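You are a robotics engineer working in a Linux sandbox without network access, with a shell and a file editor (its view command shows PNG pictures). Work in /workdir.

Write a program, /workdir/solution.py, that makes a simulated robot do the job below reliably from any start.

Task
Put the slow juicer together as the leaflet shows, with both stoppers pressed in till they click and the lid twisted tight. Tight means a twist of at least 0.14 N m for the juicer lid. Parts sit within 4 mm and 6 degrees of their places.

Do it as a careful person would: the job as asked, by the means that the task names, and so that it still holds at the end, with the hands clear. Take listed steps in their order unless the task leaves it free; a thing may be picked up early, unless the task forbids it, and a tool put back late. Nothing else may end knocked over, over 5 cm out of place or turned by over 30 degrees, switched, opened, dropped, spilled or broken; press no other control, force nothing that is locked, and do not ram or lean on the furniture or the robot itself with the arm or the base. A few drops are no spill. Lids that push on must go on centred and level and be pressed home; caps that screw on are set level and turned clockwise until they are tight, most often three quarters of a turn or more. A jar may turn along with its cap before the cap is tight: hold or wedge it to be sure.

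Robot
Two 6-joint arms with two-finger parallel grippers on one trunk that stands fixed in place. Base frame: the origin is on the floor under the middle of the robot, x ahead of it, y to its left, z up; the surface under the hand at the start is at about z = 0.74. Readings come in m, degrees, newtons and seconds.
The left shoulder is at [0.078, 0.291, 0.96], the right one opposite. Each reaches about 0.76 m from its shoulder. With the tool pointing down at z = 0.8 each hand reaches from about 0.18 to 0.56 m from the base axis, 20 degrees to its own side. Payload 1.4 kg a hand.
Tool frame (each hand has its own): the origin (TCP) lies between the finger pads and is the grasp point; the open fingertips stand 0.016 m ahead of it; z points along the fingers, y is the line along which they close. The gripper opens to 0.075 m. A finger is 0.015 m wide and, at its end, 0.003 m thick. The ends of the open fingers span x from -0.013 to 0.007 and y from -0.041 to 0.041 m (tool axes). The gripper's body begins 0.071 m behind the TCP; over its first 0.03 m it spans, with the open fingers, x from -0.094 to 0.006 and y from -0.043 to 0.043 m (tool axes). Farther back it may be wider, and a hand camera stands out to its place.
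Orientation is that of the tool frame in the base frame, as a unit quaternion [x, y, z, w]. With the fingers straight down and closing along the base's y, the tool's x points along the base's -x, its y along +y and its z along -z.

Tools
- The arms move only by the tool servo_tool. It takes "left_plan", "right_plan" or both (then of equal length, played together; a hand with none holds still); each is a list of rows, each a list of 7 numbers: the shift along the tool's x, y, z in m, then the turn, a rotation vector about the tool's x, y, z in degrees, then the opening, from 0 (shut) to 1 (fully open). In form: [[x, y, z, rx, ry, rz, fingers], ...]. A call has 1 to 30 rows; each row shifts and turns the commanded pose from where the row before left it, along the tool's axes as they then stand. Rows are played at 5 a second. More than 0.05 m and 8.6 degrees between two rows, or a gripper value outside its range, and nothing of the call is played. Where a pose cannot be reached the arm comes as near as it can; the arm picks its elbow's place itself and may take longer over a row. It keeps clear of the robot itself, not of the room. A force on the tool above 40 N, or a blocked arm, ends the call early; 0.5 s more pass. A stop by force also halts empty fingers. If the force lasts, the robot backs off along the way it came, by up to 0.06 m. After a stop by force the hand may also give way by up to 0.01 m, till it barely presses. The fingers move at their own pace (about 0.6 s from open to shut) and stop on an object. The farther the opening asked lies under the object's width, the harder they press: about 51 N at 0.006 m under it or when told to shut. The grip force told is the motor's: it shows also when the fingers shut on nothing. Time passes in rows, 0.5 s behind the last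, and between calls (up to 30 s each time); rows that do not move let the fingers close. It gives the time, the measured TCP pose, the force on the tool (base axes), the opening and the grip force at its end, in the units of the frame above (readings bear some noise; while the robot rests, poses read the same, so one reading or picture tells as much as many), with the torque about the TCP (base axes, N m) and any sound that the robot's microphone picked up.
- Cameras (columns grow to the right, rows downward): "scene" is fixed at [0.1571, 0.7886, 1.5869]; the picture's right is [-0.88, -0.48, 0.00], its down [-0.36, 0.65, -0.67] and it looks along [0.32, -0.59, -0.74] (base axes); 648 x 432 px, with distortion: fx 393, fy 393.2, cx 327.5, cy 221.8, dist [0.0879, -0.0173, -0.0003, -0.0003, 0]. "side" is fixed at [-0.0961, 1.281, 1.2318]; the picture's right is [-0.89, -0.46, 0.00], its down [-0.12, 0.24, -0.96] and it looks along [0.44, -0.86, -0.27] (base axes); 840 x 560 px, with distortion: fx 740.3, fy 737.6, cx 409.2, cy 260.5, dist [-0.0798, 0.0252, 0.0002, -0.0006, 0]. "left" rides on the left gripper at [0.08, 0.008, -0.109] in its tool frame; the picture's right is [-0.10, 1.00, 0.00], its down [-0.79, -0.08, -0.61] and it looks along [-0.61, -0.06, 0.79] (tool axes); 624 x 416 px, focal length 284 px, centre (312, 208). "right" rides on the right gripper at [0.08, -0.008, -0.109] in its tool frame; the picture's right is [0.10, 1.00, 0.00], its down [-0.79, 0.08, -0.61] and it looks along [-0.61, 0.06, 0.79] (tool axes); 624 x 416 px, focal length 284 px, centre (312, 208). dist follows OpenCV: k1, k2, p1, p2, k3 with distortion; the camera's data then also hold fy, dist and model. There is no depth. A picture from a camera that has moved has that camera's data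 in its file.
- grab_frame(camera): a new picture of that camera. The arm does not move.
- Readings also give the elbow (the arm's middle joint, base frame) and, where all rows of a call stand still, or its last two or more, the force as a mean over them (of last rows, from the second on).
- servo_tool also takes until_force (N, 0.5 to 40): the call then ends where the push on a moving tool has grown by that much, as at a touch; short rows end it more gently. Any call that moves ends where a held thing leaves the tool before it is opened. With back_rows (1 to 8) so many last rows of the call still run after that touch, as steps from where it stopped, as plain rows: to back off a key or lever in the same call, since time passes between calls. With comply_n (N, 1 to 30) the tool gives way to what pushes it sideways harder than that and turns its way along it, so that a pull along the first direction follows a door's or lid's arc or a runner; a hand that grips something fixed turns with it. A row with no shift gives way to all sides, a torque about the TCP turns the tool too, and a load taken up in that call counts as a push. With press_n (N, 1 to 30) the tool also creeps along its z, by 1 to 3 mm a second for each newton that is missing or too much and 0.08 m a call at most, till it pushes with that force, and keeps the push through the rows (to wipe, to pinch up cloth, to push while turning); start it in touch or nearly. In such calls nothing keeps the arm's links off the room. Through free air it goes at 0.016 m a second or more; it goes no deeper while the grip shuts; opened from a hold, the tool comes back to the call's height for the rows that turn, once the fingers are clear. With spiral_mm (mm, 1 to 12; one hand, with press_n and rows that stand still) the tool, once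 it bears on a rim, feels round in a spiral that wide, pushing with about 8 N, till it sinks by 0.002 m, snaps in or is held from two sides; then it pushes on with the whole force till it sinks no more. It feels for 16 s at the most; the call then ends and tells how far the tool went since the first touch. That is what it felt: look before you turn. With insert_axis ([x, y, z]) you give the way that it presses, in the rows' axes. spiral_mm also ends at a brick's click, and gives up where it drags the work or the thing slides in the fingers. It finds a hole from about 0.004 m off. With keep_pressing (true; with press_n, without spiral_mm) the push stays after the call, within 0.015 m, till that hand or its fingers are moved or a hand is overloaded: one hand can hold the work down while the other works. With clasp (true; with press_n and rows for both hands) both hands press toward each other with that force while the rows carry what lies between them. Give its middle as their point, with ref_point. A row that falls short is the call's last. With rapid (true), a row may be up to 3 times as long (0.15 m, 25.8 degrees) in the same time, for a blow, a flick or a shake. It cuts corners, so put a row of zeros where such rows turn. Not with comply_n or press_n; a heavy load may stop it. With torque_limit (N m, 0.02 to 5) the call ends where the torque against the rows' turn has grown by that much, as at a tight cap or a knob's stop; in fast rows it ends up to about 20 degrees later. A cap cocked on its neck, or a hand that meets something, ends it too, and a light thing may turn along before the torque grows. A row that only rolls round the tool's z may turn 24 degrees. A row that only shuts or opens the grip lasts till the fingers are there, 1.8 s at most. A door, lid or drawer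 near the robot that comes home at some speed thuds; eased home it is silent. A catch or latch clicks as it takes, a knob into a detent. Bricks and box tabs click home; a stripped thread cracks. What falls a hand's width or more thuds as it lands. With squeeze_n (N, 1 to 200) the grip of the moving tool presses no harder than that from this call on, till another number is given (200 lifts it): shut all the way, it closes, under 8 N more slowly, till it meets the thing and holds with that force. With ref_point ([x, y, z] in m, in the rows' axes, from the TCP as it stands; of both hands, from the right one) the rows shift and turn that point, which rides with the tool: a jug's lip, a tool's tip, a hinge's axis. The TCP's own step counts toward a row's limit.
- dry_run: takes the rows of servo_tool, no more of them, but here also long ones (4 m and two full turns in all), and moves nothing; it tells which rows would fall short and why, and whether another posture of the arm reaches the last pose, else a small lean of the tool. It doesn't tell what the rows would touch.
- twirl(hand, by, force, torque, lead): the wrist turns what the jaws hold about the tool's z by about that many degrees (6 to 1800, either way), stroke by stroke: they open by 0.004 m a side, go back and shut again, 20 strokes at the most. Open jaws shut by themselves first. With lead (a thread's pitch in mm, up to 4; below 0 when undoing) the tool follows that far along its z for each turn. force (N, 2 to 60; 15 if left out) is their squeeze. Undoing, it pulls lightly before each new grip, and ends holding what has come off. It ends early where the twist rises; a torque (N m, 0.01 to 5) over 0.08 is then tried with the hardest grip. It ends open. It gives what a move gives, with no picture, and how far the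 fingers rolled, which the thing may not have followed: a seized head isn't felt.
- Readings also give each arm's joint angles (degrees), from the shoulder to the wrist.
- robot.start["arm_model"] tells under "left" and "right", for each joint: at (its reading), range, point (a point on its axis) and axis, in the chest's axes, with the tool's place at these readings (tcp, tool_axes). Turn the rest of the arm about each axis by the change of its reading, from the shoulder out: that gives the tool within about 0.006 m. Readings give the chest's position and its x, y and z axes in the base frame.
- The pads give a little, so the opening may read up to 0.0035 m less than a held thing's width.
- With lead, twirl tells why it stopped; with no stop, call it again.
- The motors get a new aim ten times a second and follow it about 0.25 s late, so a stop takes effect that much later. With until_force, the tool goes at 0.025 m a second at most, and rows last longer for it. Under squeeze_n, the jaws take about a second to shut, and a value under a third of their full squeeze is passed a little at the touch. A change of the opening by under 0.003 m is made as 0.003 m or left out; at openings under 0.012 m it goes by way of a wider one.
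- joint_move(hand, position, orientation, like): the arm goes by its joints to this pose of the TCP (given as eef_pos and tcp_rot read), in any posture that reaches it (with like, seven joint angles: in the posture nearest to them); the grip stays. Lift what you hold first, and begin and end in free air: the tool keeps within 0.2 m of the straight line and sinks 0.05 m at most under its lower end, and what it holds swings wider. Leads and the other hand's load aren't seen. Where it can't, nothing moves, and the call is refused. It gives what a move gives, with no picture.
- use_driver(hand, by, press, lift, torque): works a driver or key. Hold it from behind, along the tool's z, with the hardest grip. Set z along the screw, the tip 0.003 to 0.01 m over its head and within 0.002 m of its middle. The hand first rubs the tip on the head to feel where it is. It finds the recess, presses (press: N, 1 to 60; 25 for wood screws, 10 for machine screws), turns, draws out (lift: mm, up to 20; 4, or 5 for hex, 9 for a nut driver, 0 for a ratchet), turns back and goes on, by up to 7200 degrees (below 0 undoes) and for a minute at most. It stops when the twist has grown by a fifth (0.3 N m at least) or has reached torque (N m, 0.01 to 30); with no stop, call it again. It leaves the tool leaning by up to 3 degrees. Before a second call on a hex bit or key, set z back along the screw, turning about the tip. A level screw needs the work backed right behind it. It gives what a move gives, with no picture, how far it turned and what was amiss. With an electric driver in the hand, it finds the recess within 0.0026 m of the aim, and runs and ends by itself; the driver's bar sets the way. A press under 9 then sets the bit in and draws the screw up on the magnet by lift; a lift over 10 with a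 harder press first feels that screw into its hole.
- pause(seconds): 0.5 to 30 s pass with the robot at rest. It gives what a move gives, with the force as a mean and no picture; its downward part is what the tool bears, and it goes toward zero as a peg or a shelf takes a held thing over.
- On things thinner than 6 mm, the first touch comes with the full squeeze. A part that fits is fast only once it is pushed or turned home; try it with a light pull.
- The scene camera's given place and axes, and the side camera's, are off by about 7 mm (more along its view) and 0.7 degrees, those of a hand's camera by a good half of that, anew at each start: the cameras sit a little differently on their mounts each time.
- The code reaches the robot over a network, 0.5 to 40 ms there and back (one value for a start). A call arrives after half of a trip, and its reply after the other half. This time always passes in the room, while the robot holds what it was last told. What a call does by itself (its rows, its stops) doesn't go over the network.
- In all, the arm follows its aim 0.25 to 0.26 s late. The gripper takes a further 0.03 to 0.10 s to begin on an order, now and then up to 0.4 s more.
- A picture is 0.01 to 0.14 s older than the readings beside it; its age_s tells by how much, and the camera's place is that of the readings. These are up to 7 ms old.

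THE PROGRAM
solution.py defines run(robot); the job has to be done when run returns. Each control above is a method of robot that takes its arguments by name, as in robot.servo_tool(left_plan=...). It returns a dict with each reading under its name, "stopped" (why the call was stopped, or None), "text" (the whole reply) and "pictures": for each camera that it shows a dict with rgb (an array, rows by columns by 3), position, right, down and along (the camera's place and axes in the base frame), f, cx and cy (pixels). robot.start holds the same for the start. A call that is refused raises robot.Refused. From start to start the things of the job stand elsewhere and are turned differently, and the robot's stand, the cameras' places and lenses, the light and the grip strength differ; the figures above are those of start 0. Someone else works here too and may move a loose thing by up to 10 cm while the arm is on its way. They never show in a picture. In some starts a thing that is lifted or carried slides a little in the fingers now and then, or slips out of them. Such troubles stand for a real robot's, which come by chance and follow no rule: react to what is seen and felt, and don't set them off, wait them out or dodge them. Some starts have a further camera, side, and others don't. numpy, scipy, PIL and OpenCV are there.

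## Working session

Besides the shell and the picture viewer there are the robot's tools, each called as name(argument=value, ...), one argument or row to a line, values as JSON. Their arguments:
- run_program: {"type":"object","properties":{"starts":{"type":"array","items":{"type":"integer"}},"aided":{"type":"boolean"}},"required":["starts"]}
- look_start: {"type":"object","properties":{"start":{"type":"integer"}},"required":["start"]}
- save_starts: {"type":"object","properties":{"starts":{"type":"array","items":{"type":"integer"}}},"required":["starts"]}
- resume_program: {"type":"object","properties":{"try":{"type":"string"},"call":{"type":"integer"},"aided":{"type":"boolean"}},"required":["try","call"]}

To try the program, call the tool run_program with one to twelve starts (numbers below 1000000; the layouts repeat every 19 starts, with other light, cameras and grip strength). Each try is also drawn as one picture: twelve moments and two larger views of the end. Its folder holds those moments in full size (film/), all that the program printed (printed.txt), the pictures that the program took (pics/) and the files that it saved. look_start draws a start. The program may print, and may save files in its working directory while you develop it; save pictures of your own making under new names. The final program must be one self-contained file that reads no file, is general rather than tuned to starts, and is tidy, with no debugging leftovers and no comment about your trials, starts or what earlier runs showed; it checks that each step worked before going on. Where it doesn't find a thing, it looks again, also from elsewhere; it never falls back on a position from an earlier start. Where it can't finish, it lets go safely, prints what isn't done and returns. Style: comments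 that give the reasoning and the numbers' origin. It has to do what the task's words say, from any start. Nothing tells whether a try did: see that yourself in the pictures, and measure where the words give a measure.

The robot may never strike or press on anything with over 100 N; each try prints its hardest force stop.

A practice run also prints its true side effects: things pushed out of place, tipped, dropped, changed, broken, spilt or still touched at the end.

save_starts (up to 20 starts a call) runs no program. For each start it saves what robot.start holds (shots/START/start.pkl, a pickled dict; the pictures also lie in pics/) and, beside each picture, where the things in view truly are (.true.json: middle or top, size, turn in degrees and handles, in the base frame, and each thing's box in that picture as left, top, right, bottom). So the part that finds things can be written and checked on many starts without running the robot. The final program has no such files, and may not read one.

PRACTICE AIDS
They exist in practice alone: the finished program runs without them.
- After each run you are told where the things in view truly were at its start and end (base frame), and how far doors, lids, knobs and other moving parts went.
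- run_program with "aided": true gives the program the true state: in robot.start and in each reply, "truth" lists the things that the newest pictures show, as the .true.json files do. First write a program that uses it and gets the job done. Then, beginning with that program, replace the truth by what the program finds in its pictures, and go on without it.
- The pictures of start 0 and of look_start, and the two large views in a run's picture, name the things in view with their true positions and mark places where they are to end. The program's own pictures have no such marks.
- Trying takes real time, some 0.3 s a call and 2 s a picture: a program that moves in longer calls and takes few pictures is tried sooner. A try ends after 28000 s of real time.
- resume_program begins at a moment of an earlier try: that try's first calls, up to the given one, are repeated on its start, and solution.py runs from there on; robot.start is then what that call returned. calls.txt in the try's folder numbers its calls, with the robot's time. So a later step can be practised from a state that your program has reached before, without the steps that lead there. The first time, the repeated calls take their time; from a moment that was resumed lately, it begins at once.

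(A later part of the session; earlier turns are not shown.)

```bash
cd /workdir; cat src/g_plan.py src/h_look.py
```

```text
# ---------------------------------------------------------------------------
# Choosing hand and grip. The arms are short for this table, so most grips have to be tilted.
# ---------------------------------------------------------------------------

TILTS = np.arange(-30, 86, 5) * DEG
HEADINGS = np.arange(0, 360, 10) * DEG
PAD, PAD_RADIUS = np.array([-2, 0, 9]) * MM, 7.5 * MM  # the largest circle on a fingertip, in tool axes
Grip = namedtuple("Grip", "tool width cost")  # the tool's pose in the part's axes, at heading 0


def grips_for(part):
    # After a failure, grips between the grid's angles and dearer ones get their chance.
    grips, random = [], np.random.default_rng(part.failures)
    twist, tip = random.uniform(-1, 1, 2) * [5 * DEG, 2.5 * DEG] * (part.failures > 0)
    for rank, (width, lowest, wall, past) in enumerate(np.array(part.step.holds) * MM):
        for offset in sorted({-wall, wall}):
            for tilt in TILTS + tip:
                height = lowest + PAD_RADIUS * (np.cos(tilt) + abs(np.sin(tilt)))
                tool = turn(Z, twist) @ tool_at(past, offset, height, 0, tilt) @ shift(*-PAD)
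                # At about 25 degrees the camera has a good view of both the part and what lies below it.
                cost = rank + ((tilt - 25 * DEG) / (40 * DEG)) ** 2
                grips.append(Grip(tool, width, cost + random.uniform(0, min(1.5 * part.failures, 4))))
    return grips


def opening_for(grip, spare):
    return min(grip.width + 2 * spare, FULL_GAP)


def stance_costs(hand, part, pose, grips, rise, spare, any_yaw=False):
    """Cost of taking or leaving the part at this pose, for each grip and heading; infinite where it can't be.

    The hand has to fit there open by spare a side, to back off, and to rise with the part."""
    itself = [] if any_yaw else [(part.shape, pose)]
    costs = np.full((len(grips), len(HEADINGS)), np.inf)
    tools = pose @ turn(Z, HEADINGS) @ np.array([grip.tool for grip in grips])[:, None]
    widths = np.array([grip.width for grip in grips])
    for grip in {grip.width: grip for grip in grips}.values():
        g, h = np.nonzero((widths == grip.width)[:, None] & (hand.joints_for(tools)[1] > 0))
        room, gap = np.full(len(g), np.inf), np.full(len(g), np.inf)
        moves = [(backed_off, distance * MM) for distance in (0, 12, 28, 50)]
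        moves += [(raised, height) for height in np.linspace(rise, 0, int(rise / 0.03) + 1, endpoint=False)]
        for move, distance in moves:
            if not len(g):
                break
            q, joint_room = hand.joints_for(move(tools[g, h], distance))
            if move is raised:
                free = hand.clearance(q, grip.width, skip=[part], later=True)
            else:
                free = hand.clearance(q, opening_for(grip, spare), skip=[part], extra=itself, later=True)
            room, gap = np.minimum(room, joint_room), np.minimum(gap, free)
            keep = (room > 0) & (gap > 1 * MM)
            g, h, room, gap = g[keep], h[keep], room[keep], gap[keep]
        swivel = hand.joints_for(tools[g, h])[0][:, 4:] - [np.pi / 2, 0]
        costs[g, h] = (3 * np.exp(-room / (4 * DEG)) + 6 * np.exp(-gap / (2.5 * MM)) + 0.3 * (swivel ** 2).sum(1))
    return costs


def seat_of(part):
    """The part's final pose. Only base and bowl have a yaw that counts."""
    return part.world.parts[part.step.support].pose() @ shift(part.step.x * MM, 0, part.step.z * MM)


def offset_of(part):
    """Where the part's foot is from its seat, in the room's axes."""
    return part.pose()[:3, 3] - seat_of(part)[:3, 3]


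def lift_for(part):
    """How far the part has to go straight up to be free."""
    offset = offset_of(part)
    return max(0.04, (part.step.over + 15) * MM - offset[Z]) if norm(offset[:2]) < 0.02 else 0.04


def spare_for(part):
    """How far the open fingers stay off a part that they are to take; less where there is little room."""
    return 5 * MM if norm(offset_of(part)[:2]) < 0.02 else 9 * MM


def stuck(part):
    """Whether the part is centred on its seat and may be partly pushed or screwed on."""
    offset = offset_of(part)
    return (part.name in STICKING and norm(offset[:2]) < 4 * MM and offset[Z] < (part.step.rest + 4) * MM
            and lean_of(part.pose()) < 6 * DEG)


def free_spots(part, count):
    """Places on the table where the part has room, those first that both hands reach well."""
    world, spots = part.world, []
    taken = [footprint(apply(pose, shape.skin)) for shape, pose in world.things(part)]
    for x in np.arange(0.22, 0.66, 0.02):
        for y in np.arange(-0.56, 0.57, 0.02):
            room = min(-cv2.pointPolygonTest(outline, (x, y), True) for outline in taken) - part.shape.radius
            if room > 12 * MM and cv2.pointPolygonTest(world.table, (x, y), True) > 0.5 * part.shape.radius:
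                awkward = sorted(abs(norm(hand.shoulder[:2] - (x, y)) - 0.4) for hand in world.arms)
                spots.append((awkward[0] + 0.5 * awkward[1] - 2 * min(room, 0.06), x, y))
    chosen = []
    for _, *spot in sorted(spots):
        if len(chosen) < count and all(norm(np.subtract(spot, other)) > 0.05 for other in chosen):
            chosen.append(spot)
    return [shift(*spot, TABLE) @ turn(Z, yaw_of(seat_of(part))) for spot in chosen]


class Carry(namedtuple("Carry", "cost hand grip heading yaw spot aside", defaults=[(0, 0)])):
    """Taking a part at a heading in its own axes, and leaving it turned by yaw on a spot, or else on its seat."""

    def grasp(self, part):
        return part.pose() @ turn(Z, self.heading) @ self.grip.tool

    def goal(self, part):
        return shift(*self.aside) @ (seat_of(part) if self.spot is None else self.spot) @ turn(Z, self.yaw)

    def height(self, part):
        return part.pose()[Z, 3] - self.goal(part)[Z, 3]

    def tool(self, part, height):
        """The tool's pose that puts the part, as it now lies in the hand, this far over the goal."""
        return raised(self.goal(part), height) @ inv(part.pose()) @ self.hand.pose()


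def carries(part, grips, takes, leaves, spot=None):
    """The cheapest carry for each yaw, given each hand's stance costs at the two ends."""
    best, own = [], np.array([[grip.cost] for grip in grips])
    for k, yaw in enumerate(HEADINGS):
        total = own + np.array(takes) + np.roll(leaves, -k, -1)
        a, g, h = np.unravel_index(total.argmin(), total.shape)
        best.append(Carry(total[a, g, h], part.world.arms[a], grips[g], HEADINGS[h], yaw, spot))
    return best


def cheapest(options):
    return min(options, key=lambda carry: carry.cost)


def seat_costs(part, grips):
    pose = raised(seat_of(part), 6 * MM * (part.name == "seal"))  # on its last bit, the fingers may brush the bowl's rim
    return np.array([stance_costs(hand, part, pose, grips, (part.step.over + 15) * MM, 5 * MM) for hand in part.world.arms])


def plan_carry(part):
    """The carry to the seat or, if there is no good one, to a spot from which there is."""
    grips, hands, stride = grips_for(part), part.world.arms, part.step.period // 10
    seat = seat_costs(part, grips)
    here = [stance_costs(hand, part, part.pose(), grips, lift_for(part), spare_for(part)) for hand in hands]
    if part.name in TWISTED:  # the more headings a grip has on the seat, the fewer strokes it takes
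        seat += 20 / np.maximum(np.isfinite(seat).sum(-1, keepdims=True) - 1, 0.1)
    best = cheapest(carries(part, grips, here, seat)[::stride])
    own = np.array([[grip.cost] for grip in grips])
    second_carry = 3  # what one more carry is worth, in the units of the stance costs
    if stuck(part) or np.isfinite(best.cost) and best.cost < (own + here).min() + (own + seat).min() + second_carry:
        return best
    for spot in free_spots(part, 10):
        there = [stance_costs(hand, part, spot, grips, 0.04, 9 * MM, any_yaw=True) for hand in hands]
        onward = np.array([carry.cost for carry in carries(part, grips, there, seat)])
        for k, carry in enumerate(carries(part, grips, here, there, spot)):
            best = cheapest([best, carry._replace(cost=carry.cost + np.roll(onward, k)[::stride].min() + second_carry)])
    return best


def plan_way_out(part, carry, origin):
    """The carry that leaves a held part on the table, with the grip as it is."""
    grip = carry.grip._replace(tool=inv(part.pose()) @ carry.hand.pose())
    spots = free_spots(part, 10) + [origin] * bool(abs(origin[Z, 3] - TABLE) < 2 * MM and lean_of(origin) < 2 * DEG)
    costs = np.array([stance_costs(carry.hand, part, spot, [grip], 0.04, 5 * MM)[0] for spot in spots])
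    if not np.isfinite(costs).any():
        raise NoWay(f"there is no place to put the {part.name} down")
    s, h = np.unravel_index(costs.argmin(), costs.shape)
    return carry._replace(spot=spots[s], yaw=HEADINGS[h])

# ---------------------------------------------------------------------------
# Looking round.
# ---------------------------------------------------------------------------

# Poses of the left hand (x, y, z, heading, tilt) from which its camera sees its half of the table from several
# sides; the right hand's are their mirror images. All are at the start's height, well over the parts.
SURVEY = [(0.22, 0.18, 1.01, 10, 10), (0.28, 0.12, 1.0, 50, -5), (0.25, 0.34, 1.01, 30, 5), (0.3, 0.36, 1.0, -65, 0),
          (0.24, 0.47, 1.01, -30, 20), (0.4, 0.4, 1.01, -30, 25), (0.46, 0.25, 1.03, 10, 25), (0.46, 0.1, 1.05, -20, 28)]
# Bold things are sought first: they calibrate the arms, and what they explain can't mislead the later searches.
SEARCH_ORDER = ["base", "hopper", "screen", "pulp cup", "pusher", "auger", "sieve", "lid", "pulp stopper",
                "juice stopper", "seal", "cage", "bowl", "leaflet", "juice cup"]
SURE = 0.42  # fit quality: the right part gives 0.45 to 0.7, a similar one in its place up to 0.4


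def go_to(hand, *pose):
    goal = hand.posture(*pose)
    if hand.length(hand.q, goal) > 0.03:
        hand.travel(goal)


def room_views(world):
    return [world.view(name) for name in world.room_cameras]


def look_round(world, target, distance, count):
    """Yields pictures of a point from different sides, taken with an empty hand from about that far."""
    target = np.array(target)
    heading, tilt, far = (grid.ravel() for grid in np.meshgrid(HEADINGS, np.arange(0, 61, 10) * DEG, distance * np.array([1, 1.3, 1.7])))
    tools = tool_at(*target, heading, tilt) @ shift(-0.02, 0, -far)  # a little under the fingertips in the picture
    options = []
    for hand in (hand for hand in world.arms if hand.load is None and hand.other.load is None):
        q, room = hand.joints_for(tools)
        usable = np.flatnonzero(room > 3 * DEG)
        for i in usable[hand.clearance(q[usable], hand.opening, later=True) > 0.025] if len(usable) else ():
            eye = (tools[i] @ hand.mount)[:3, 3]
            scene = [(shape, shift(*-eye) @ pose) for shape, pose in world.things()]
            hidden = cast_scene(scene, unit(target - eye)[None])[0, 0] < norm(target - eye) - 0.04
            cost = far[i] / distance + abs(tilt[i] - 20 * DEG) + 0.5 * hand.length(hand.q, q[i]) + 2 * hidden
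            options.append([cost, hand, q[i], unit(eye - target)])
    for _ in range(count if options else 0):
        _, hand, q, side = min(options, key=lambda option: option[0])
        for option in options:
            option[0] += 3 * np.exp(-norm(option[3] - side) / 0.3) + 0.3 * (option[1] is not hand)
        try:
            go_to(hand.other, *PARKED)
            hand.travel(q)
        except NoWay:
            continue
        yield world.view(hand.name)


def tour(world):
    """Pictures of the whole table from all cameras."""
    for hand in world.arms:
        hand.opening = 4 * MM  # nearly shut, the fingers hide least
        go_to(hand, *PARKED)
    views = room_views(world)
    for hand in world.arms:
        for pose in SURVEY:
            go_to(hand, *pose)
            views.append(world.view(hand.name))
        go_to(hand, *PARKED)
    return views


def studied(world, views):
    for view in views:
        world.study(view)
        yield view


def seek(part, views, area, fallen=False, guesses=()):
    """Looks again for a part that isn't known: closer at the likeliest places, each time content with less."""
    world, views = part.world, list(views)
    for needed in SURE, 0.37, 0.32:
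        for _, pose in likely_poses(part, views, area, fallen)[:1 if needed == SURE else 2]:
            views += studied(world, look_round(world, apply(pose, part.shape.ball()[0]), 0.17, 2))
        if find(part, views, likely_poses(part, views, area, fallen) + list(guesses), needed):
            return
        if area is not WHOLE_TABLE:
            area = WHOLE_TABLE
            views += studied(world, tour(world))
    raise Trouble(f"the {part.name} is nowhere to be seen")


def survey(world):
    for hand in world.arms:
        world.fit_fingers(world.view(hand.name, world.robot.start["pictures"][hand.name]))
    views, parts = tour(world), [world.parts[name] for name in SEARCH_ORDER]
    for part in parts:
        if not find(part, views, likely_poses(part, views, WHOLE_TABLE), SURE) and part is world.base:
            seek(part, views, WHOLE_TABLE)
    for part in parts:
        if part.step and not part.known and not find(part, views, likely_poses(part, views, WHOLE_TABLE), SURE):
            seek(part, views, WHOLE_TABLE)
    world.table = footprint(np.vstack([apply(part.pose(), part.shape.skin) for part in parts if part.step]))


def relocate(part, dropped):
    """Finds a part that has been moved or dropped, the former first without moving, as it may be right by a hand."""
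    world, last, part.known = part.world, part.pose(), False
    area = last[:2, 3] + [[-0.16], [0.16]]  # a part is moved by 10 cm at the most, and few roll farther
    if not dropped:
        views = room_views(world) + [world.view(hand.name) for hand in world.arms]
        if find(part, views, likely_poses(part, views, area), SURE):
            return
    for hand in world.arms:
        hand.back_off(TABLE + 0.15 - hand.pose()[Z, 3])
    # Over the juicer, it may also have stayed where it was or sunk onto its seat.
    over_seat = norm(offset_of(part)[:2]) < 0.03
    guesses = [(0.5, last), (0.5, shift(z=-offset_of(part)[Z]) @ last), (0.5, seat_of(part))] if over_seat else []
    views = list(studied(world, look_round(world, last[:3, 3] if over_seat else (*last[:2, 3], TABLE), 0.22, 4)))
    seek(part, views + room_views(world), area, True, guesses)
```

```bash
cd /workdir; cat src/i_job.py
```

```text
# ---------------------------------------------------------------------------
# Taking, carrying and leaving a part.
# ---------------------------------------------------------------------------

IN_HAND = spread(1.5, 1.5, 1.5, 1.5)  # how far a part may shift as the fingers shut or open


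def confirm(hand, part):
    """Updates a standing part's pose from the hand's camera, which may also show that it has gone."""
    fit = hand.look(part)
    if fit.support > 15 and not fit.good and fit.quality < 0.38:  # any edges at all: a bare place gives up to 0.31
        raise Lost(f"the {part.name} isn't where it was")


def confirm_held(hand, part):
    """Updates a held part's pose. It may have slid a good way, or out of the fingers."""
    if hand.gap < 1.2 * MM:  # the thinnest wall reads 2.5 mm
        raise Dropped(f"the {part.name} isn't in the fingers")
    if not hand.look(part).good:
        hand.world.fit_part(hand.world.view(hand.name), part, 7)


def take(part, carry):
    hand = carry.hand
    go_to(hand.other, *PARKED)
    hand.opening = opening_for(carry.grip, spare_for(part))
    hand.travel(hand.joints_for(backed_off(carry.grasp(part), 50 * MM))[0])
    # Someone may move the part up to the last moment, so there is a look before each move and before the grip.
    for distances in (24,), (9, 0):
        confirm(hand, part)
        for distance in distances:
            hand.steer(backed_off(carry.grasp(part), distance * MM))
    confirm(hand, part)
    if hand.line_up(carry.grasp(part), 1.5 * MM) > 4 * MM:
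        raise Trouble(f"the {hand.name} hand doesn't get to the {part.name}")
    hand.fingers(0, squeeze_n=part.step.squeeze)
    if hand.gap < 1.2 * MM or abs(hand.gap - carry.grip.width) > 5 * MM:  # the pads give by up to 3.5 mm
        hand.fingers(opening_for(carry.grip, spare_for(part)))
        raise Lost(f"the fingers have missed the {part.name}")
    part.put(part.pose(), IN_HAND, hand)
    hand.load = part


def descend(part, carry, rest):
    """Lowers the held part to that height over its goal. False if it is held up sooner.

    The force reading is mostly friction, so a touch is told by the tool staying behind. In steps of 6 mm the
    soft arm then presses with some 10 N."""
    start, end = carry.height(part), rest - 1.5 * MM
    for height in np.linspace(start, end, int(np.ceil(abs(start - end) / (6 * MM))) + 1)[1:]:
        carry.hand.slide(carry.tool(part, height))
        if carry.height(part) > height + 4 * MM:
            carry.hand.wiggle()
            if carry.height(part) > height + 4 * MM:
                break
    confirm_held(carry.hand, part)
    return carry.height(part) < rest + 2.5 * MM


# Where a part is tried if it is held up on a rim, in mm from where its seat is seen. The fits leave 1 to 2 mm.
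TRIES = [(0, 0), (0, 0)] + [(radius * np.cos(angle), radius * np.sin(angle)) for radius, count in ((1.8, 5), (3.6, 9))
                            for angle in np.arange(count) * 4 * np.pi / count]


def bring(part, carry):
    """Lifts the held part, carries it to its goal and lowers it there; on its seat, also pushes or turns it home."""
    hand, step = carry.hand, part.step
    over, entry, rest = np.array([step.over, step.entry, step.rest] if carry.spot is None else [20, 3, 0]) * MM
    finish = FINISH.get(part.name) if carry.spot is None else None
    hand.slide(raised(hand.pose(), lift_for(part)))
    confirm_held(hand, part)
    hand.travel(hand.joints_for(carry.tool(part, over + 15 * MM))[0])
    confirm_held(hand, part)
    hand.steer(carry.tool(part, entry + 11 * MM))
    for x, y in TRIES:
        attempt = carry._replace(aside=(x * MM, y * MM))
        hand.steer(attempt.tool(part, entry + 7 * MM))
        confirm_held(hand, part)
        hand.line_up(attempt.tool(part, entry + 3 * MM), 1 * MM, level=True)
        if not descend(part, attempt, rest):
            entry = min(entry, carry.height(part))
        elif finish is None or finish(part, carry):
            return
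        hand.slide(raised(hand.pose(), 6 * MM))
    raise Trouble(f"the {part.name} doesn't go down")


def let_go(part, carry):
    hand, pose = carry.hand, part.pose()
    hand.relax()
    hand.fingers(opening_for(carry.grip, 5 * MM))
    hand.load = None
    if carry.spot is None:
        part.put(pose, spread(1.5, 2.5, 1.5, 1.5), part.world.parts[part.step.support], spread(1, 1, 1, 1))
    else:
        part.put(shift(*pose[:2, 3], TABLE) @ turn(Z, yaw_of(pose)), spread(2, 0.15, 0.15, 2), play=STANDING)


# ---------------------------------------------------------------------------
# The parts that need more than setting down.
# ---------------------------------------------------------------------------

def push_seal_home(part, carry):
    """The seal is tight all the way down the shaft. Pushed off its middle it cocks, so it stays in the grip."""
    hand = carry.hand
    hand.fingers(0, squeeze_n=30)
    if hand.gap < 22 * MM:  # it is squashed flat unless it is on the shaft
        hand.fingers(0, squeeze_n=part.step.squeeze)
        return False
    for force in 6, 10, 14, 20, 26, 32:
        hand.slide(carry.tool(part, max(carry.height(part) - 8 * MM, 0)), pace=4 * MM, push=(0, 0, -force))
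        if hand.force[Z] > 25:  # the most that a push fit takes
            break
    return True


def click_stopper(part, carry):
    """Pushed straight down, a spout tips the bowl from 11 N on. So the push leans toward the bowl's foot, and
    the sideways share comes first, as it has to take up the bowl's play."""
    world, hand = part.world, carry.hand
    clicks, inward = world.clicks, unit((world.parts["bowl"].pose() - seat_of(part))[:3, 3] * [1, 1, 0])
    for across, down in (8, 4), (10, 11), (11, 16), (13, 21), (16, 26), (19, 32):
        hand.slide(carry.tool(part, 0), pace=3 * MM, push=across * inward - [0, 0, down])
        part.done = world.clicks > clicks
        if part.done or norm(hand.force) > 30:
            break
    return part.done


def strokes(part, carry, stride, push, count):
    """Turns the held part clockwise under a light push and yields at each stride; regrips where the arm ends."""
    hand = carry.hand
    grasp = inv(shift(*part.pose()[:3, 3])) @ hand.pose()
    part.put(part.pose(), IN_HAND, part.world.parts[part.step.support])

    def tool(angle):
        return shift(*part.pose()[:3, 3]) @ turn(Z, -angle) @ grasp

    def farthest(angle, way):
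        """The angle up to which the hand can turn that way, with some room left for new estimates."""
        angles = angle + way * np.arange(2, 41) * 5 * DEG
        q, room = hand.joints_for(tool(angles))
        free = (room > 3 * DEG) & (hand.clearance(q, opening_for(carry.grip, 5 * MM)) > 1 * MM)
        return np.r_[angle, angles][np.cumprod(free).sum()]

    first = 0
    for _ in range(count):
        last = farthest(first, 1)
        angles = np.linspace(first, last, int(np.ceil((last - first) / stride)) + 1)
        for angle, advance in zip(angles, np.diff(angles, prepend=first)):
            hand.slide(tool(angle), push=(0, 0, -push))
            part.turned += advance
            yield
        hand.relax()
        hand.fingers(opening_for(carry.grip, 5 * MM))
        first = farthest(last, -1)
        hand.play(hand.aim_for(tool(last + (first - last) * share)) for share in eased((last - first) / (5 * DEG)))
        hand.look(part)
        hand.line_up(tool(first), 1.5 * MM)
        hand.fingers(0, squeeze_n=part.step.squeeze)


def key_auger(part, carry):
    """The auger's socket is a hexagon: it drops onto the shaft once in 60 degrees."""
    hand, top = carry.hand, carry.hand.pose()[Z, 3]
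    grasp = part.pose()[:3, 3] - hand.pose()[:3, 3]
    for _ in strokes(part, carry, 7 * DEG, 6, 4):
        if hand.pose()[Z, 3] < top - 4 * MM:
            part.put(raised(part.pose(), hand.pose()[Z, 3] + grasp[Z] - part.pose()[Z, 3]), IN_HAND, hand)
            carry = carry._replace(yaw=yaw_of(inv(seat_of(part)) @ part.pose()))
            descend(part, carry, 0)
            hand.slide(carry.tool(part, 0), push=(0, 0, -10))
            return True
    raise Trouble("the auger doesn't drop onto the shaft")


def tighten_lid(part, carry):
    """The thread runs at under 0.1 N m for half a turn and then ends hard.

    Beyond that the fingers slip on the chute and tip the bowl, hence the short strides and the stop at once."""
    hand, binding = carry.hand, 0
    for _ in strokes(part, carry, 8 * DEG, 3, 10):
        twist = hand.torque + np.cross(hand.pose()[:3, 3] - part.pose()[:3, 3], hand.force)
        # The 0.14 N m asked for, and the joints' friction of up to 0.15 N m that the reading may include.
        hard = twist[Z] > 0.38
        if hard and part.turned > 135 * DEG:
            part.put(seat_of(part), IN_HAND, hand)
            part.done = True
            return True
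        binding = binding + 1 if hard else 0
        if binding == 3:
            raise Trouble("the lid binds before the end of its thread")
    raise Trouble("the lid doesn't get tight")


FINISH = {"seal": push_seal_home, "auger": key_auger, "pulp stopper": click_stopper, "juice stopper": click_stopper,
          "lid": tighten_lid}
FELT = ("pulp stopper", "juice stopper", "lid")  # a picture can't tell that these are home


# ---------------------------------------------------------------------------
# The job.
# ---------------------------------------------------------------------------

def seated(part):
    """The task allows 4 mm and 6 degrees; the rest is for what the pictures may be off."""
    pose = inv(seat_of(part)) @ part.pose()
    twist = abs(wrap(yaw_of(pose), part.step.period * DEG)) * (part.step.period >= 180)
    return norm(pose[:3, 3]) < 3.5 * MM and max(lean_of(pose), twist) < 5 * DEG


def move(part):
    """One carry: to the seat if that can be done, else to a better place on the table."""
    carry, origin = plan_carry(part), part.pose()
    if not np.isfinite(carry.cost):
        raise NoWay(f"no hand can take the {part.name} to its place")
    take(part, carry)
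    try:
        if stuck(part):
            FINISH[part.name](part, carry._replace(yaw=yaw_of(inv(seat_of(part)) @ part.pose())))
        else:
            bring(part, carry)
    except Lost:
        raise
    except Trouble:
        part.failures += 1
        if part.parent is carry.hand and not stuck(part):
            carry = plan_way_out(part, carry, origin)
            bring(part, carry)
    let_go(part, carry)
    carry.hand.back_off(50 * MM)
    if not part.done:
        confirm(carry.hand, part)
        part.done = carry.spot is None and part.name not in FELT and seated(part)
        part.failures += carry.spot is None and not part.done


def release(hand, lower):
    """Gets rid of the load after all else has failed; if it is still held, only once it rests on something."""
    part = hand.load
    with suppress(Trouble):
        if lower:
            height = apply(part.pose(), part.shape.skin)[:, Z].min() - TABLE
            descend(part, Carry(0, hand, None, 0, 0, raised(part.pose(), -height)), 0)
    part.put(part.pose(), IN_HAND)
    hand.load = None
    hand.fingers(min(hand.gap + 10 * MM, FULL_GAP))


def assemble(part):
    """Tries until the part is in its place. Only mishaps that a new try may repeat count as failures."""
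    for _ in range(12):
        before = part.pose()
        try:
            move(part)
        except Trouble as trouble:
            holders = [hand for hand in part.world.arms if hand.load]
            for hand in holders:
                release(hand, not isinstance(trouble, Lost))
            if holders or isinstance(trouble, Lost):
                relocate(part, dropped=bool(holders))
            part.failures += not holders and norm((part.pose() - before)[:3, 3]) < 0.01
        if part.done:
            return
    raise Trouble(f"the {part.name} doesn't get into its place")


def run(robot):
    world = World(robot)
    try:
        survey(world)
        for name in STEPS:
            assemble(world.parts[name])
    except Trouble as trouble:
        print(f"Giving up, as {trouble}. Not done:", ", ".join(name for name in STEPS if not world.parts[name].done))
    for hand in world.arms:
        with suppress(Trouble):
            go_to(hand, *PARKED)
```

```bash
cd /workdir; cat src/d_vision.py src/e_world.py
```

```text
# ---------------------------------------------------------------------------
# Pictures, and fitting a shape's edges to them.
# ---------------------------------------------------------------------------

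class View:
    """A picture without distortion, in opponent colours, with the robot masked out."""

    def __init__(self, picture):
        rgb, self.f = picture["rgb"], picture["f"]
        if "dist" in picture:
            lens, ideal = (np.array([[self.f, 0, picture["cx"]], [0, fy, picture["cy"]], [0, 0, 1]])
                           for fy in (picture["fy"], self.f))
            rgb = cv2.undistort(rgb, lens, np.array(picture["dist"]), None, ideal)
        self.centre = np.array([picture["cx"], picture["cy"]]) - 0.5  # pixel centres are whole numbers here
        self.given = frame(np.c_[picture["right"], picture["down"], picture["along"]], picture["position"])
        # Table, walls and floor are grey and fill the brighter half: they set white balance and exposure.
        sample = rgb[::4, ::4].reshape(-1, 3).astype(float)
        grey = np.median(sample[sample.sum(1) > np.percentile(sample.sum(1), 45)], 0)
        self.colour = cv2.transform((rgb * (0.55 / grey)).astype(np.float32), OPPONENT)
        self.covered = (rgb.max(2) == 0).astype(np.uint8) if "dist" in picture else np.zeros(rgb.shape[:2], np.uint8)
        self.own_hand = np.zeros_like(self.covered)
        self.to_tool = np.eye(4)

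    def pixels(self, points):
        return points[..., :2] / np.maximum(points[..., 2:], 1e-3) * self.f + self.centre

    def at(self, image, pixels, outside=0):
        grid = pixels.astype(np.float32).reshape(len(pixels), -1, 2)
        values = cv2.remap(image, grid, None, cv2.INTER_LINEAR, borderValue=outside)
        return values.reshape(pixels.shape[:-1] + image.shape[2:])

    def cover_balls(self, places, radii):
        for place, radius in zip(places, radii):
            if place[2] > 1.5 * radius:
                size = radius * self.f * norm(place) / place[2] ** 2 + 3
                cv2.circle(self.covered, tuple(self.pixels(place).astype(int).tolist()), int(size), 1, -1)

    def cover_hand(self, mount, gap):
        """Draws the camera's own hand. All of it lies at x below 8 mm in tool axes."""
        self.to_tool = mount
        pieces = [finger[i:i + 2].reshape(-1, 3) for finger in finger_slices(gap) for i in range(len(FINGER) - 1)]
        for corners in pieces + [CARRIAGE]:
            hull = cv2.convexHull(np.round(self.pixels(apply(inv(mount), corners))).astype(np.int32))
            cv2.fillConvexPoly(self.own_hand, hull, 1)
        self.near_hand = cv2.dilate(self.own_hand, np.ones((9, 9), np.uint8))

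    def shows(self, points):
        """Whether points in camera axes are in the picture and not behind the robot."""
        pixels = self.pixels(points)
        inside = np.all((pixels > 3) & (pixels < np.array(self.covered.shape[::-1]) - 4), -1) & (points[:, 2] > 0.03)
        u, v = np.round(pixels[inside]).astype(int).T
        hidden = self.covered[v, u] > 0
        if self.own_hand.any():
            hidden |= (self.near_hand[v, u] > 0) & (apply(self.to_tool, points[inside])[:, X] < 8 * MM)
        inside[inside] = ~hidden
        return inside

    @lru_cache(maxsize=6)
    def slope(self, blur):
        """The picture's gradient to the right and downward."""
        smooth = cv2.GaussianBlur(self.colour, (0, 0), blur)
        return [cv2.Sobel(smooth, -1, i, 1 - i, scale=blur / 8) for i in (1, 0)]


def cast_scene(scene, rays):
    """Like Shape.cast, for (shape, pose in camera axes) pairs; the last column tells which was hit."""
    hits = np.tile([np.inf, GREY, 0, -1, -1], (len(rays), 1))
    for k, (shape, pose) in enumerate(scene):
        middle, radius = shape.ball()
        middle = apply(pose, middle)
        i = np.flatnonzero(middle @ middle - (rays @ middle) ** 2 < radius ** 2)
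        if len(i):
            own = shape.cast(inv(pose)[:3, 3], rays[i] @ pose[:3, :3])
            nearer = own[:, 0] < hits[i, 0]
            hits[i[nearer], :4], hits[i[nearer], 4] = own[nearer], k
    return hits


class Edges:
    """Points on a thing's edges, with the direction and the colour step that the picture should show."""

    def __init__(self, view, pose, points, tangents, steps, weights):
        self.view, self.pose, self.points, self.steps, self.weights = view, pose, points, steps, weights
        seen = apply(pose, points)
        self.pixels = view.pixels(seen)
        along = unit(view.pixels(apply(pose, points + 1e-4 * tangents)) - self.pixels)
        self.normals = np.c_[-along[:, 1], along[:, 0]]
        # How far each point moves across its edge, in pixels, for a step of the thing in its own axes.
        rate = np.c_[self.normals, -(self.normals * seen[:, :2]).sum(1) / seen[:, 2]] * view.f / seen[:, 2:]
        rate = rate @ pose[:3, :3]
        self.rates = np.c_[rate, np.cross(points, rate)]
        size = norm(steps, axis=1)
        self.clear = size == 0  # an edge of clear plastic may be lighter or darker than what is behind it
        self.needed = np.clip(0.25 * size, 0.02, 0.08)

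    @classmethod
    def of_shape(cls, view, shape, pose, others, spacing, any_colour):
        eye = inv(pose)[:3, 3]
        points, tangents, paints = shape.outline(eye, spacing * max(norm(eye - shape.ball()[0]), 0.1) / view.f)
        keep = view.shows(apply(pose, points))
        points, tangents, clear = points[keep], tangents[keep], paints[keep] == CLEAR
        seen = apply(pose, points)
        depth = norm(seen, axis=1)
        across = np.cross(seen / depth[:, None], tangents @ pose[:3, :3].T)
        # A ray just to each side of a point tells whether it is in sight, and which paints meet there.
        offset = unit(across) * (0.8 * depth / view.f)[:, None]
        a, b = np.split(cast_scene([(shape, pose)] + others, unit(np.vstack([seen + offset, seen - offset]))), 2)
        near, far = np.minimum(a[:, 0], b[:, 0]), np.maximum(a[:, 0], b[:, 0])
        own = np.where(a[:, 0] < b[:, 0], a[:, 4], b[:, 4]) == 0
        divides = np.any(a[:, 3:] != b[:, 3:], 1) | (far > near + 4 * MM)
        keep = np.where(clear, near > depth - 3 * MM, own & divides & (abs(near - depth) < 15 * MM))
        keep &= (far > depth - 3 * MM) & (norm(across, axis=1) > 0.3)
        keep &= (near > depth - 5 * MM) | (abs(tangents[:, Z]) > 0.1)
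        if len(points):
            before_hand = view.at(view.own_hand, view.pixels(seen)) > 0
            for hit in a, b:
                hit[before_hand & (hit[:, 0] > depth + 0.03), 1:3] = BLACK, 0
        # The light comes from above. Where colours differ, brightness counts for less, as it varies more.
        lit = [PAINT[hit[:, 1].astype(int)] * np.where(hit[:, 1] == GREY, 1, 0.8 + 0.3 * hit[:, 2])[:, None]
               for hit in (a, b)]
        steps = lit[0] - lit[1]
        steps[:, 0] *= np.where(norm(steps[:, 1:], axis=1) > 0.1, 0.4, 1)
        steps[clear] = 0
        keep &= clear | (norm(steps, axis=1) > 0.02)
        weights = np.where(clear | (a[:, 1] == b[:, 1]), 0.3, 1)
        return cls(view, pose, points[keep], tangents[keep], steps[keep] * (not any_colour), weights[keep])

    @classmethod
    def of_fingers(cls, view, pose, gap):
        shares = (np.arange(5)[:, None, None] + 0.5) / 5
        tangents = np.diff(FINGER_OUTLINE, axis=0)
        points = (FINGER_OUTLINE[:-1] + shares * tangents + [0, gap / 2, 0]).reshape(-1, 3)
        tangents = np.tile(unit(tangents), (5, 1))
        points, tangents = np.vstack([points, points * [1, -1, 1]]), np.vstack([tangents, tangents * [-1, 1, -1]])
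        return cls(view, pose, points, tangents, np.tile([-0.3, 0, 0], (len(points), 1)), np.ones(len(points)))

    def agreement(self, change):
        """How much a colour change, of shape (points, any, 3), is like the expected step."""
        return np.where(self.clear[:, None], norm(change, axis=2), np.einsum("ntc,nc->nt", change, unit(self.steps)))

    def scores(self, poses, blur):
        """How well the edges fall on the picture's at each of these poses."""
        pixels = self.view.pixels(apply(poses, self.points)).swapaxes(0, 1)
        right, down = (self.view.at(slope, pixels) for slope in self.view.slope(blur))
        change = right * self.normals[:, 0, None, None] + down * self.normals[:, 1, None, None]
        strength = self.agreement(change) / (0.7 * self.needed[:, None])
        return self.weights @ (strength / (1 + abs(strength))) / self.weights.sum()

    def probe(self, reach):
        """Finds the picture's edges along each normal: their offsets, and strengths from 0 to 1."""
        t = np.arange(-reach - 1.5, reach + 1.6, 0.5)
        line = self.pixels[:, None] + self.normals[:, None] * t[:, None]
        along = self.normals[:, None, ::-1] * [-1, 1]
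        profile = sum(self.view.at(self.view.colour, line + k * along) for k in (-1.3, 0, 1.3)) / 3
        change = profile[:, 4:] - profile[:, :-4]
        step = self.agreement((change[:, :-2] + 2 * change[:, 1:-1] + change[:, 2:]) / 4) / self.needed[:, None]
        a, b, c = step[:, :-2], step[:, 1:-1], step[:, 2:]
        peak = (b > a) & (b >= c) & (b > 0.3)
        self.offsets = t[4:-4] + 0.25 * (a - c) / np.where(peak, a - 2 * b + c, -1)
        self.strengths = np.where(peak, b * b / (1 + b * b), 0)

    def match(self, step, sigma):
        """For the thing moved by a step: the offset of the likeliest edge at each point, and its credit."""
        credit = self.strengths * np.exp(-0.5 * ((self.offsets - (self.rates @ step)[:, None]) / sigma) ** 2)
        best = np.arange(len(credit)), credit.argmax(1)
        return self.offsets[best], credit[best]


class Fit:
    """A thing's pose in camera axes, fitted to one picture, starting from a pose with a covariance."""
    FEWEST = 12  # edge points

    def __init__(self, edges_at, pose, covariance):
        self.pose, self.quality, self.support = pose, 0.0, 0.0
        edges = edges_at(pose, 6)
        self.in_sight = len(edges.points) >= self.FEWEST
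        if not self.in_sight:
            return
        self.search(edges, covariance)
        prior = inv(covariance)
        for sigma in 2.5, 1.5, 1.0:
            edges = edges_at(self.pose, 4)
            if len(edges.points) < self.FEWEST:
                return
            edges.probe(int(2 * sigma) + 1)
            back, step = step_between(self.pose, pose), np.zeros(6)
            for _ in range(3):
                offsets, credit = edges.match(step, sigma)
                # Neighbouring points err alike, so each counts as good to about 1.5 pixels only.
                weighted = edges.rates.T * credit * edges.weights / 2
                information, pull = weighted @ edges.rates, weighted @ offsets
                step = np.linalg.solve(information + prior, pull + prior @ back)
            self.pose = self.pose @ nudge(step)
        self.edges, self.credit = edges, edges.match(step, 1.0)[1]
        self.support = edges.weights.sum()
        self.quality = self.credit @ edges.weights / self.support
        # What the picture alone says, as a step from the fitted pose, with the shapes' own errors added.
        self.noise = inv(information + np.diag(spread(100, 100, 60, 60) ** -2))
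        self.step = self.noise @ (pull - information @ step)
        sight = 0.004 * (inv(self.pose)[:3, 3])
        self.noise += np.diag(spread(0.3, 0.3, 0.4, 0.4) ** 2)
        self.noise[:3, :3] += np.outer(sight, sight)

    def search(self, edges, covariance):
        """Where the edges may be several pixels off, tries random poses and closes in on the best."""
        random, origin, best = np.random.default_rng(0), self.pose, np.zeros(6)
        root = np.linalg.cholesky(covariance)
        doubt, scale = np.sqrt(np.mean(np.sum((edges.rates @ root) ** 2, 1))), 1.0
        while doubt * scale > 1.5:
            steps = best + scale * random.normal(size=(800 if scale == 1 else 300, 6)) @ root.T
            steps[0] = best
            scores = edges.scores(origin @ nudge(steps), 4 if doubt * scale > 12 else 2 if doubt * scale > 4 else 1.3)
            best = steps[np.argmax(scores - 0.004 * np.sum((steps @ inv(root).T) ** 2, 1))]
            scale *= 0.55
        self.pose = origin @ nudge(best)


# ---------------------------------------------------------------------------
# What is known: one Kalman filter over the errors of arms and cameras and the poses of all parts.
# ---------------------------------------------------------------------------

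STANDING, LYING = spread(1, 0.15, 0.15, 1), spread(1, 1, 1, 1)  # doubt about a part upright on the table, and otherwise


class Part:
    """A thing whose pose is reckoned from the table, from the hand that holds it, or from the base."""

    def __init__(self, world, name):
        self.world, self.name = world, name
        self.shape = SHAPES["stopper" if "stopper" in name else name]
        self.state = world.enlarge(np.zeros(6), STANDING)
        self.known, self.parent, self.rest, self.play = False, None, np.eye(4), STANDING
        self.failures, self.turned, self.done = 0, 0.0, False
        self.step = STEPS.get(name)

    def pose(self, state=None):
        own = self.rest @ nudge((self.world.state if state is None else state)[..., self.state])
        return own if self.parent is None else self.parent.pose(state) @ own

    def put(self, pose, doubt, parent=None, play=None):
        """Starts afresh from this pose. Play is how far the part may have shifted between two looks."""
        self.known, self.parent = True, parent
        self.rest = pose if parent is None else inv(parent.pose()) @ pose
        self.play = doubt if play is None else play
        self.world.forget(self.state, 0, doubt)
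        self.world.state[self.state] = 0


class World:
    GOOD, GOOD_IN_SHADE = 0.33, 0.52  # share of a shape's edges that a picture has to confirm

    def __init__(self, robot):
        self.robot, self.state, self.covariance = robot, np.zeros(0), np.zeros((0, 0))
        self.arms = [Hand(self, "left"), Hand(self, "right")]
        self.room_cameras = {name: self.enlarge(np.zeros(6), spread(7, 12, 0.7, 0.7))
                             for name in ("scene", "side") if name in robot.start["pictures"]}
        self.parts = {name: Part(self, name) for name in ["base", "leaflet", *STEPS]}
        self.base = self.parts["base"]
        self.fixtures = [(SHAPES["stand"], shift(z=TABLE))]
        self.table = None  # an outline within which there surely is table
        self.clicks = 0

    def enlarge(self, mean, doubt):
        start = len(self.state)
        self.state = np.r_[self.state, mean]
        self.covariance = np.pad(self.covariance, (0, len(mean)))
        self.covariance[start:, start:] = np.diag(doubt ** 2)
        return np.arange(start, len(self.state))

    def forget(self, indices, keep, doubt):
        """Scales what is known about these states and adds new doubt."""
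        self.covariance[indices] *= keep
        self.covariance[:, indices] *= keep
        self.covariance[indices, indices] += doubt ** 2

    def follow(self, arm, q):
        """An arm's local error fades as its joints move; 10 degrees is a guess at how fast."""
        keep, local = np.exp(-norm(q - arm.q_seen) / (10 * DEG)), arm.state[Arm.LOCAL]
        self.state[local] *= keep
        self.forget(local, keep, Arm.SPREAD[Arm.LOCAL] * np.sqrt(1 - keep ** 2))
        arm.q_seen = q

    def known_parts(self):
        return [part for part in self.parts.values() if part.known]

    def things(self, *without):
        return self.fixtures + [(part.shape, part.pose()) for part in self.known_parts() if part not in without]

    def view(self, camera, picture=None):
        view = View(picture or self.robot.grab_frame(camera=camera)["pictures"][camera])
        view.name, view.arm = camera, next((arm for arm in self.arms if arm.name == camera), None)
        if view.arm:
            view.q, view.gap = view.arm.q, view.arm.gap
            view.cover_hand(view.arm.mount @ nudge(self.state[view.arm.state[Arm.MOUNT]]), view.gap)
        for arm in self.arms:
            places, radii = arm.balls(arm.q)
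            count = len(LINK_BALLS) if arm is view.arm else len(radii)
            view.cover_balls(apply(inv(self.camera(view)), places[:count]), radii[:count])
        return view

    def camera(self, view, state=None):
        state = self.state if state is None else state
        if view.arm is None:
            return view.given @ nudge(state[..., self.room_cameras[view.name]])
        return view.arm.true_links(view.q, state)[-1] @ view.arm.mount @ nudge(state[..., view.arm.state[Arm.MOUNT]])

    def linearise(self, pose_for):
        """A pose that depends on the state, and its step per change of the state."""
        poses = pose_for(self.state + 1e-6 * np.eye(len(self.state) + 1, len(self.state), -1))
        return poses[0], step_between(poses[0], poses[1:]).T / 1e-6

    def absorb(self, pose_for, fit, gate=np.inf):
        """Kalman update with a fitted pose, twice over as the first errors are large. False if it jars."""
        before = self.state
        for _ in range(2):
            pose, rates = self.linearise(pose_for)
            surprise = step_between(pose, fit.pose) + fit.step + rates @ (self.state - before)
            weight = inv(rates @ self.covariance @ rates.T + fit.noise)
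            fit.jar = surprise @ weight @ surprise
            if fit.jar > gate:
                self.state = before
                return False
            gain = self.covariance @ rates.T @ weight
            self.state = before + gain @ surprise
        self.covariance -= gain @ rates @ self.covariance
        self.covariance = (self.covariance + self.covariance.T) / 2
        return True

    def scene(self, view, without=None):
        to_camera = inv(self.camera(view))
        return [(shape, to_camera @ pose) for shape, pose in self.things(without)]

    def fit_fingers(self, view):
        def pose_for(state):
            return inv(view.arm.mount @ nudge(state[..., view.arm.state[Arm.MOUNT]]))

        pose, rates = self.linearise(pose_for)
        fit = Fit(lambda at, _: Edges.of_fingers(view, at, view.gap), pose, rates @ self.covariance @ rates.T)
        if fit.quality > self.GOOD:
            self.absorb(pose_for, fit, 30)
        return fit

    def fit_part(self, view, part, loose=0, shaded=False):
        """Looks for a part near where it is thought to be; it may have shifted by loose times its play.

        In deep shade the paints can't be trusted, and any edge has to do."""
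        def pose_for(state):
            return inv(self.camera(view, state)) @ part.pose(state)

        def edges_at(pose, spacing):
            return Edges.of_shape(view, part.shape, pose, others, spacing, shaded)

        if view.arm:
            self.follow(view.arm, view.q)
        others = self.scene(view, part)
        pose, rates = self.linearise(pose_for)
        doubt = rates @ self.covariance @ rates.T + np.diag((spread(0.3, 0.3, 0.3, 0.3) + loose * part.play) ** 2)
        fit = Fit(edges_at, pose, doubt)
        fit.good = fit.quality > (self.GOOD_IN_SHADE if shaded else self.GOOD)
        if fit.good and not self.absorb(pose_for, fit, 25):
            fit.good = False
            if loose:
                self.forget(part.state, 1, loose * part.play)
                fit.good = self.absorb(pose_for, fit, 40)
        return fit

    def study(self, view, watched=None):
        """Updates everything from one picture, the largest landmarks first. Returns the watched part's fit."""
        to_camera = inv(self.camera(view))

        def size(part):
            middle, radius = part.shape.ball()
            middle = apply(to_camera @ part.pose(), middle)
            off_axis = np.arccos(unit(middle)[Z]) - np.arcsin(min(radius / norm(middle), 1))
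            return radius / norm(middle) * (off_axis < 50 * DEG) * (0.3 if part.name in FAINT else 1)

        for part in sorted(self.known_parts(), key=size, reverse=True):
            if part is not watched and size(part) > 0.02:
                self.fit_part(view, part)
        fit = None
        for loose, shaded in ((1, False), (3, False), (0, True)) if watched else ():
            fit = self.fit_part(view, watched, loose, shaded)
            if fit.good:
                break
        return fit


FAINT = ("juice cup", "bowl", "leaflet")  # poor landmarks: clear, or only roughly measured
```

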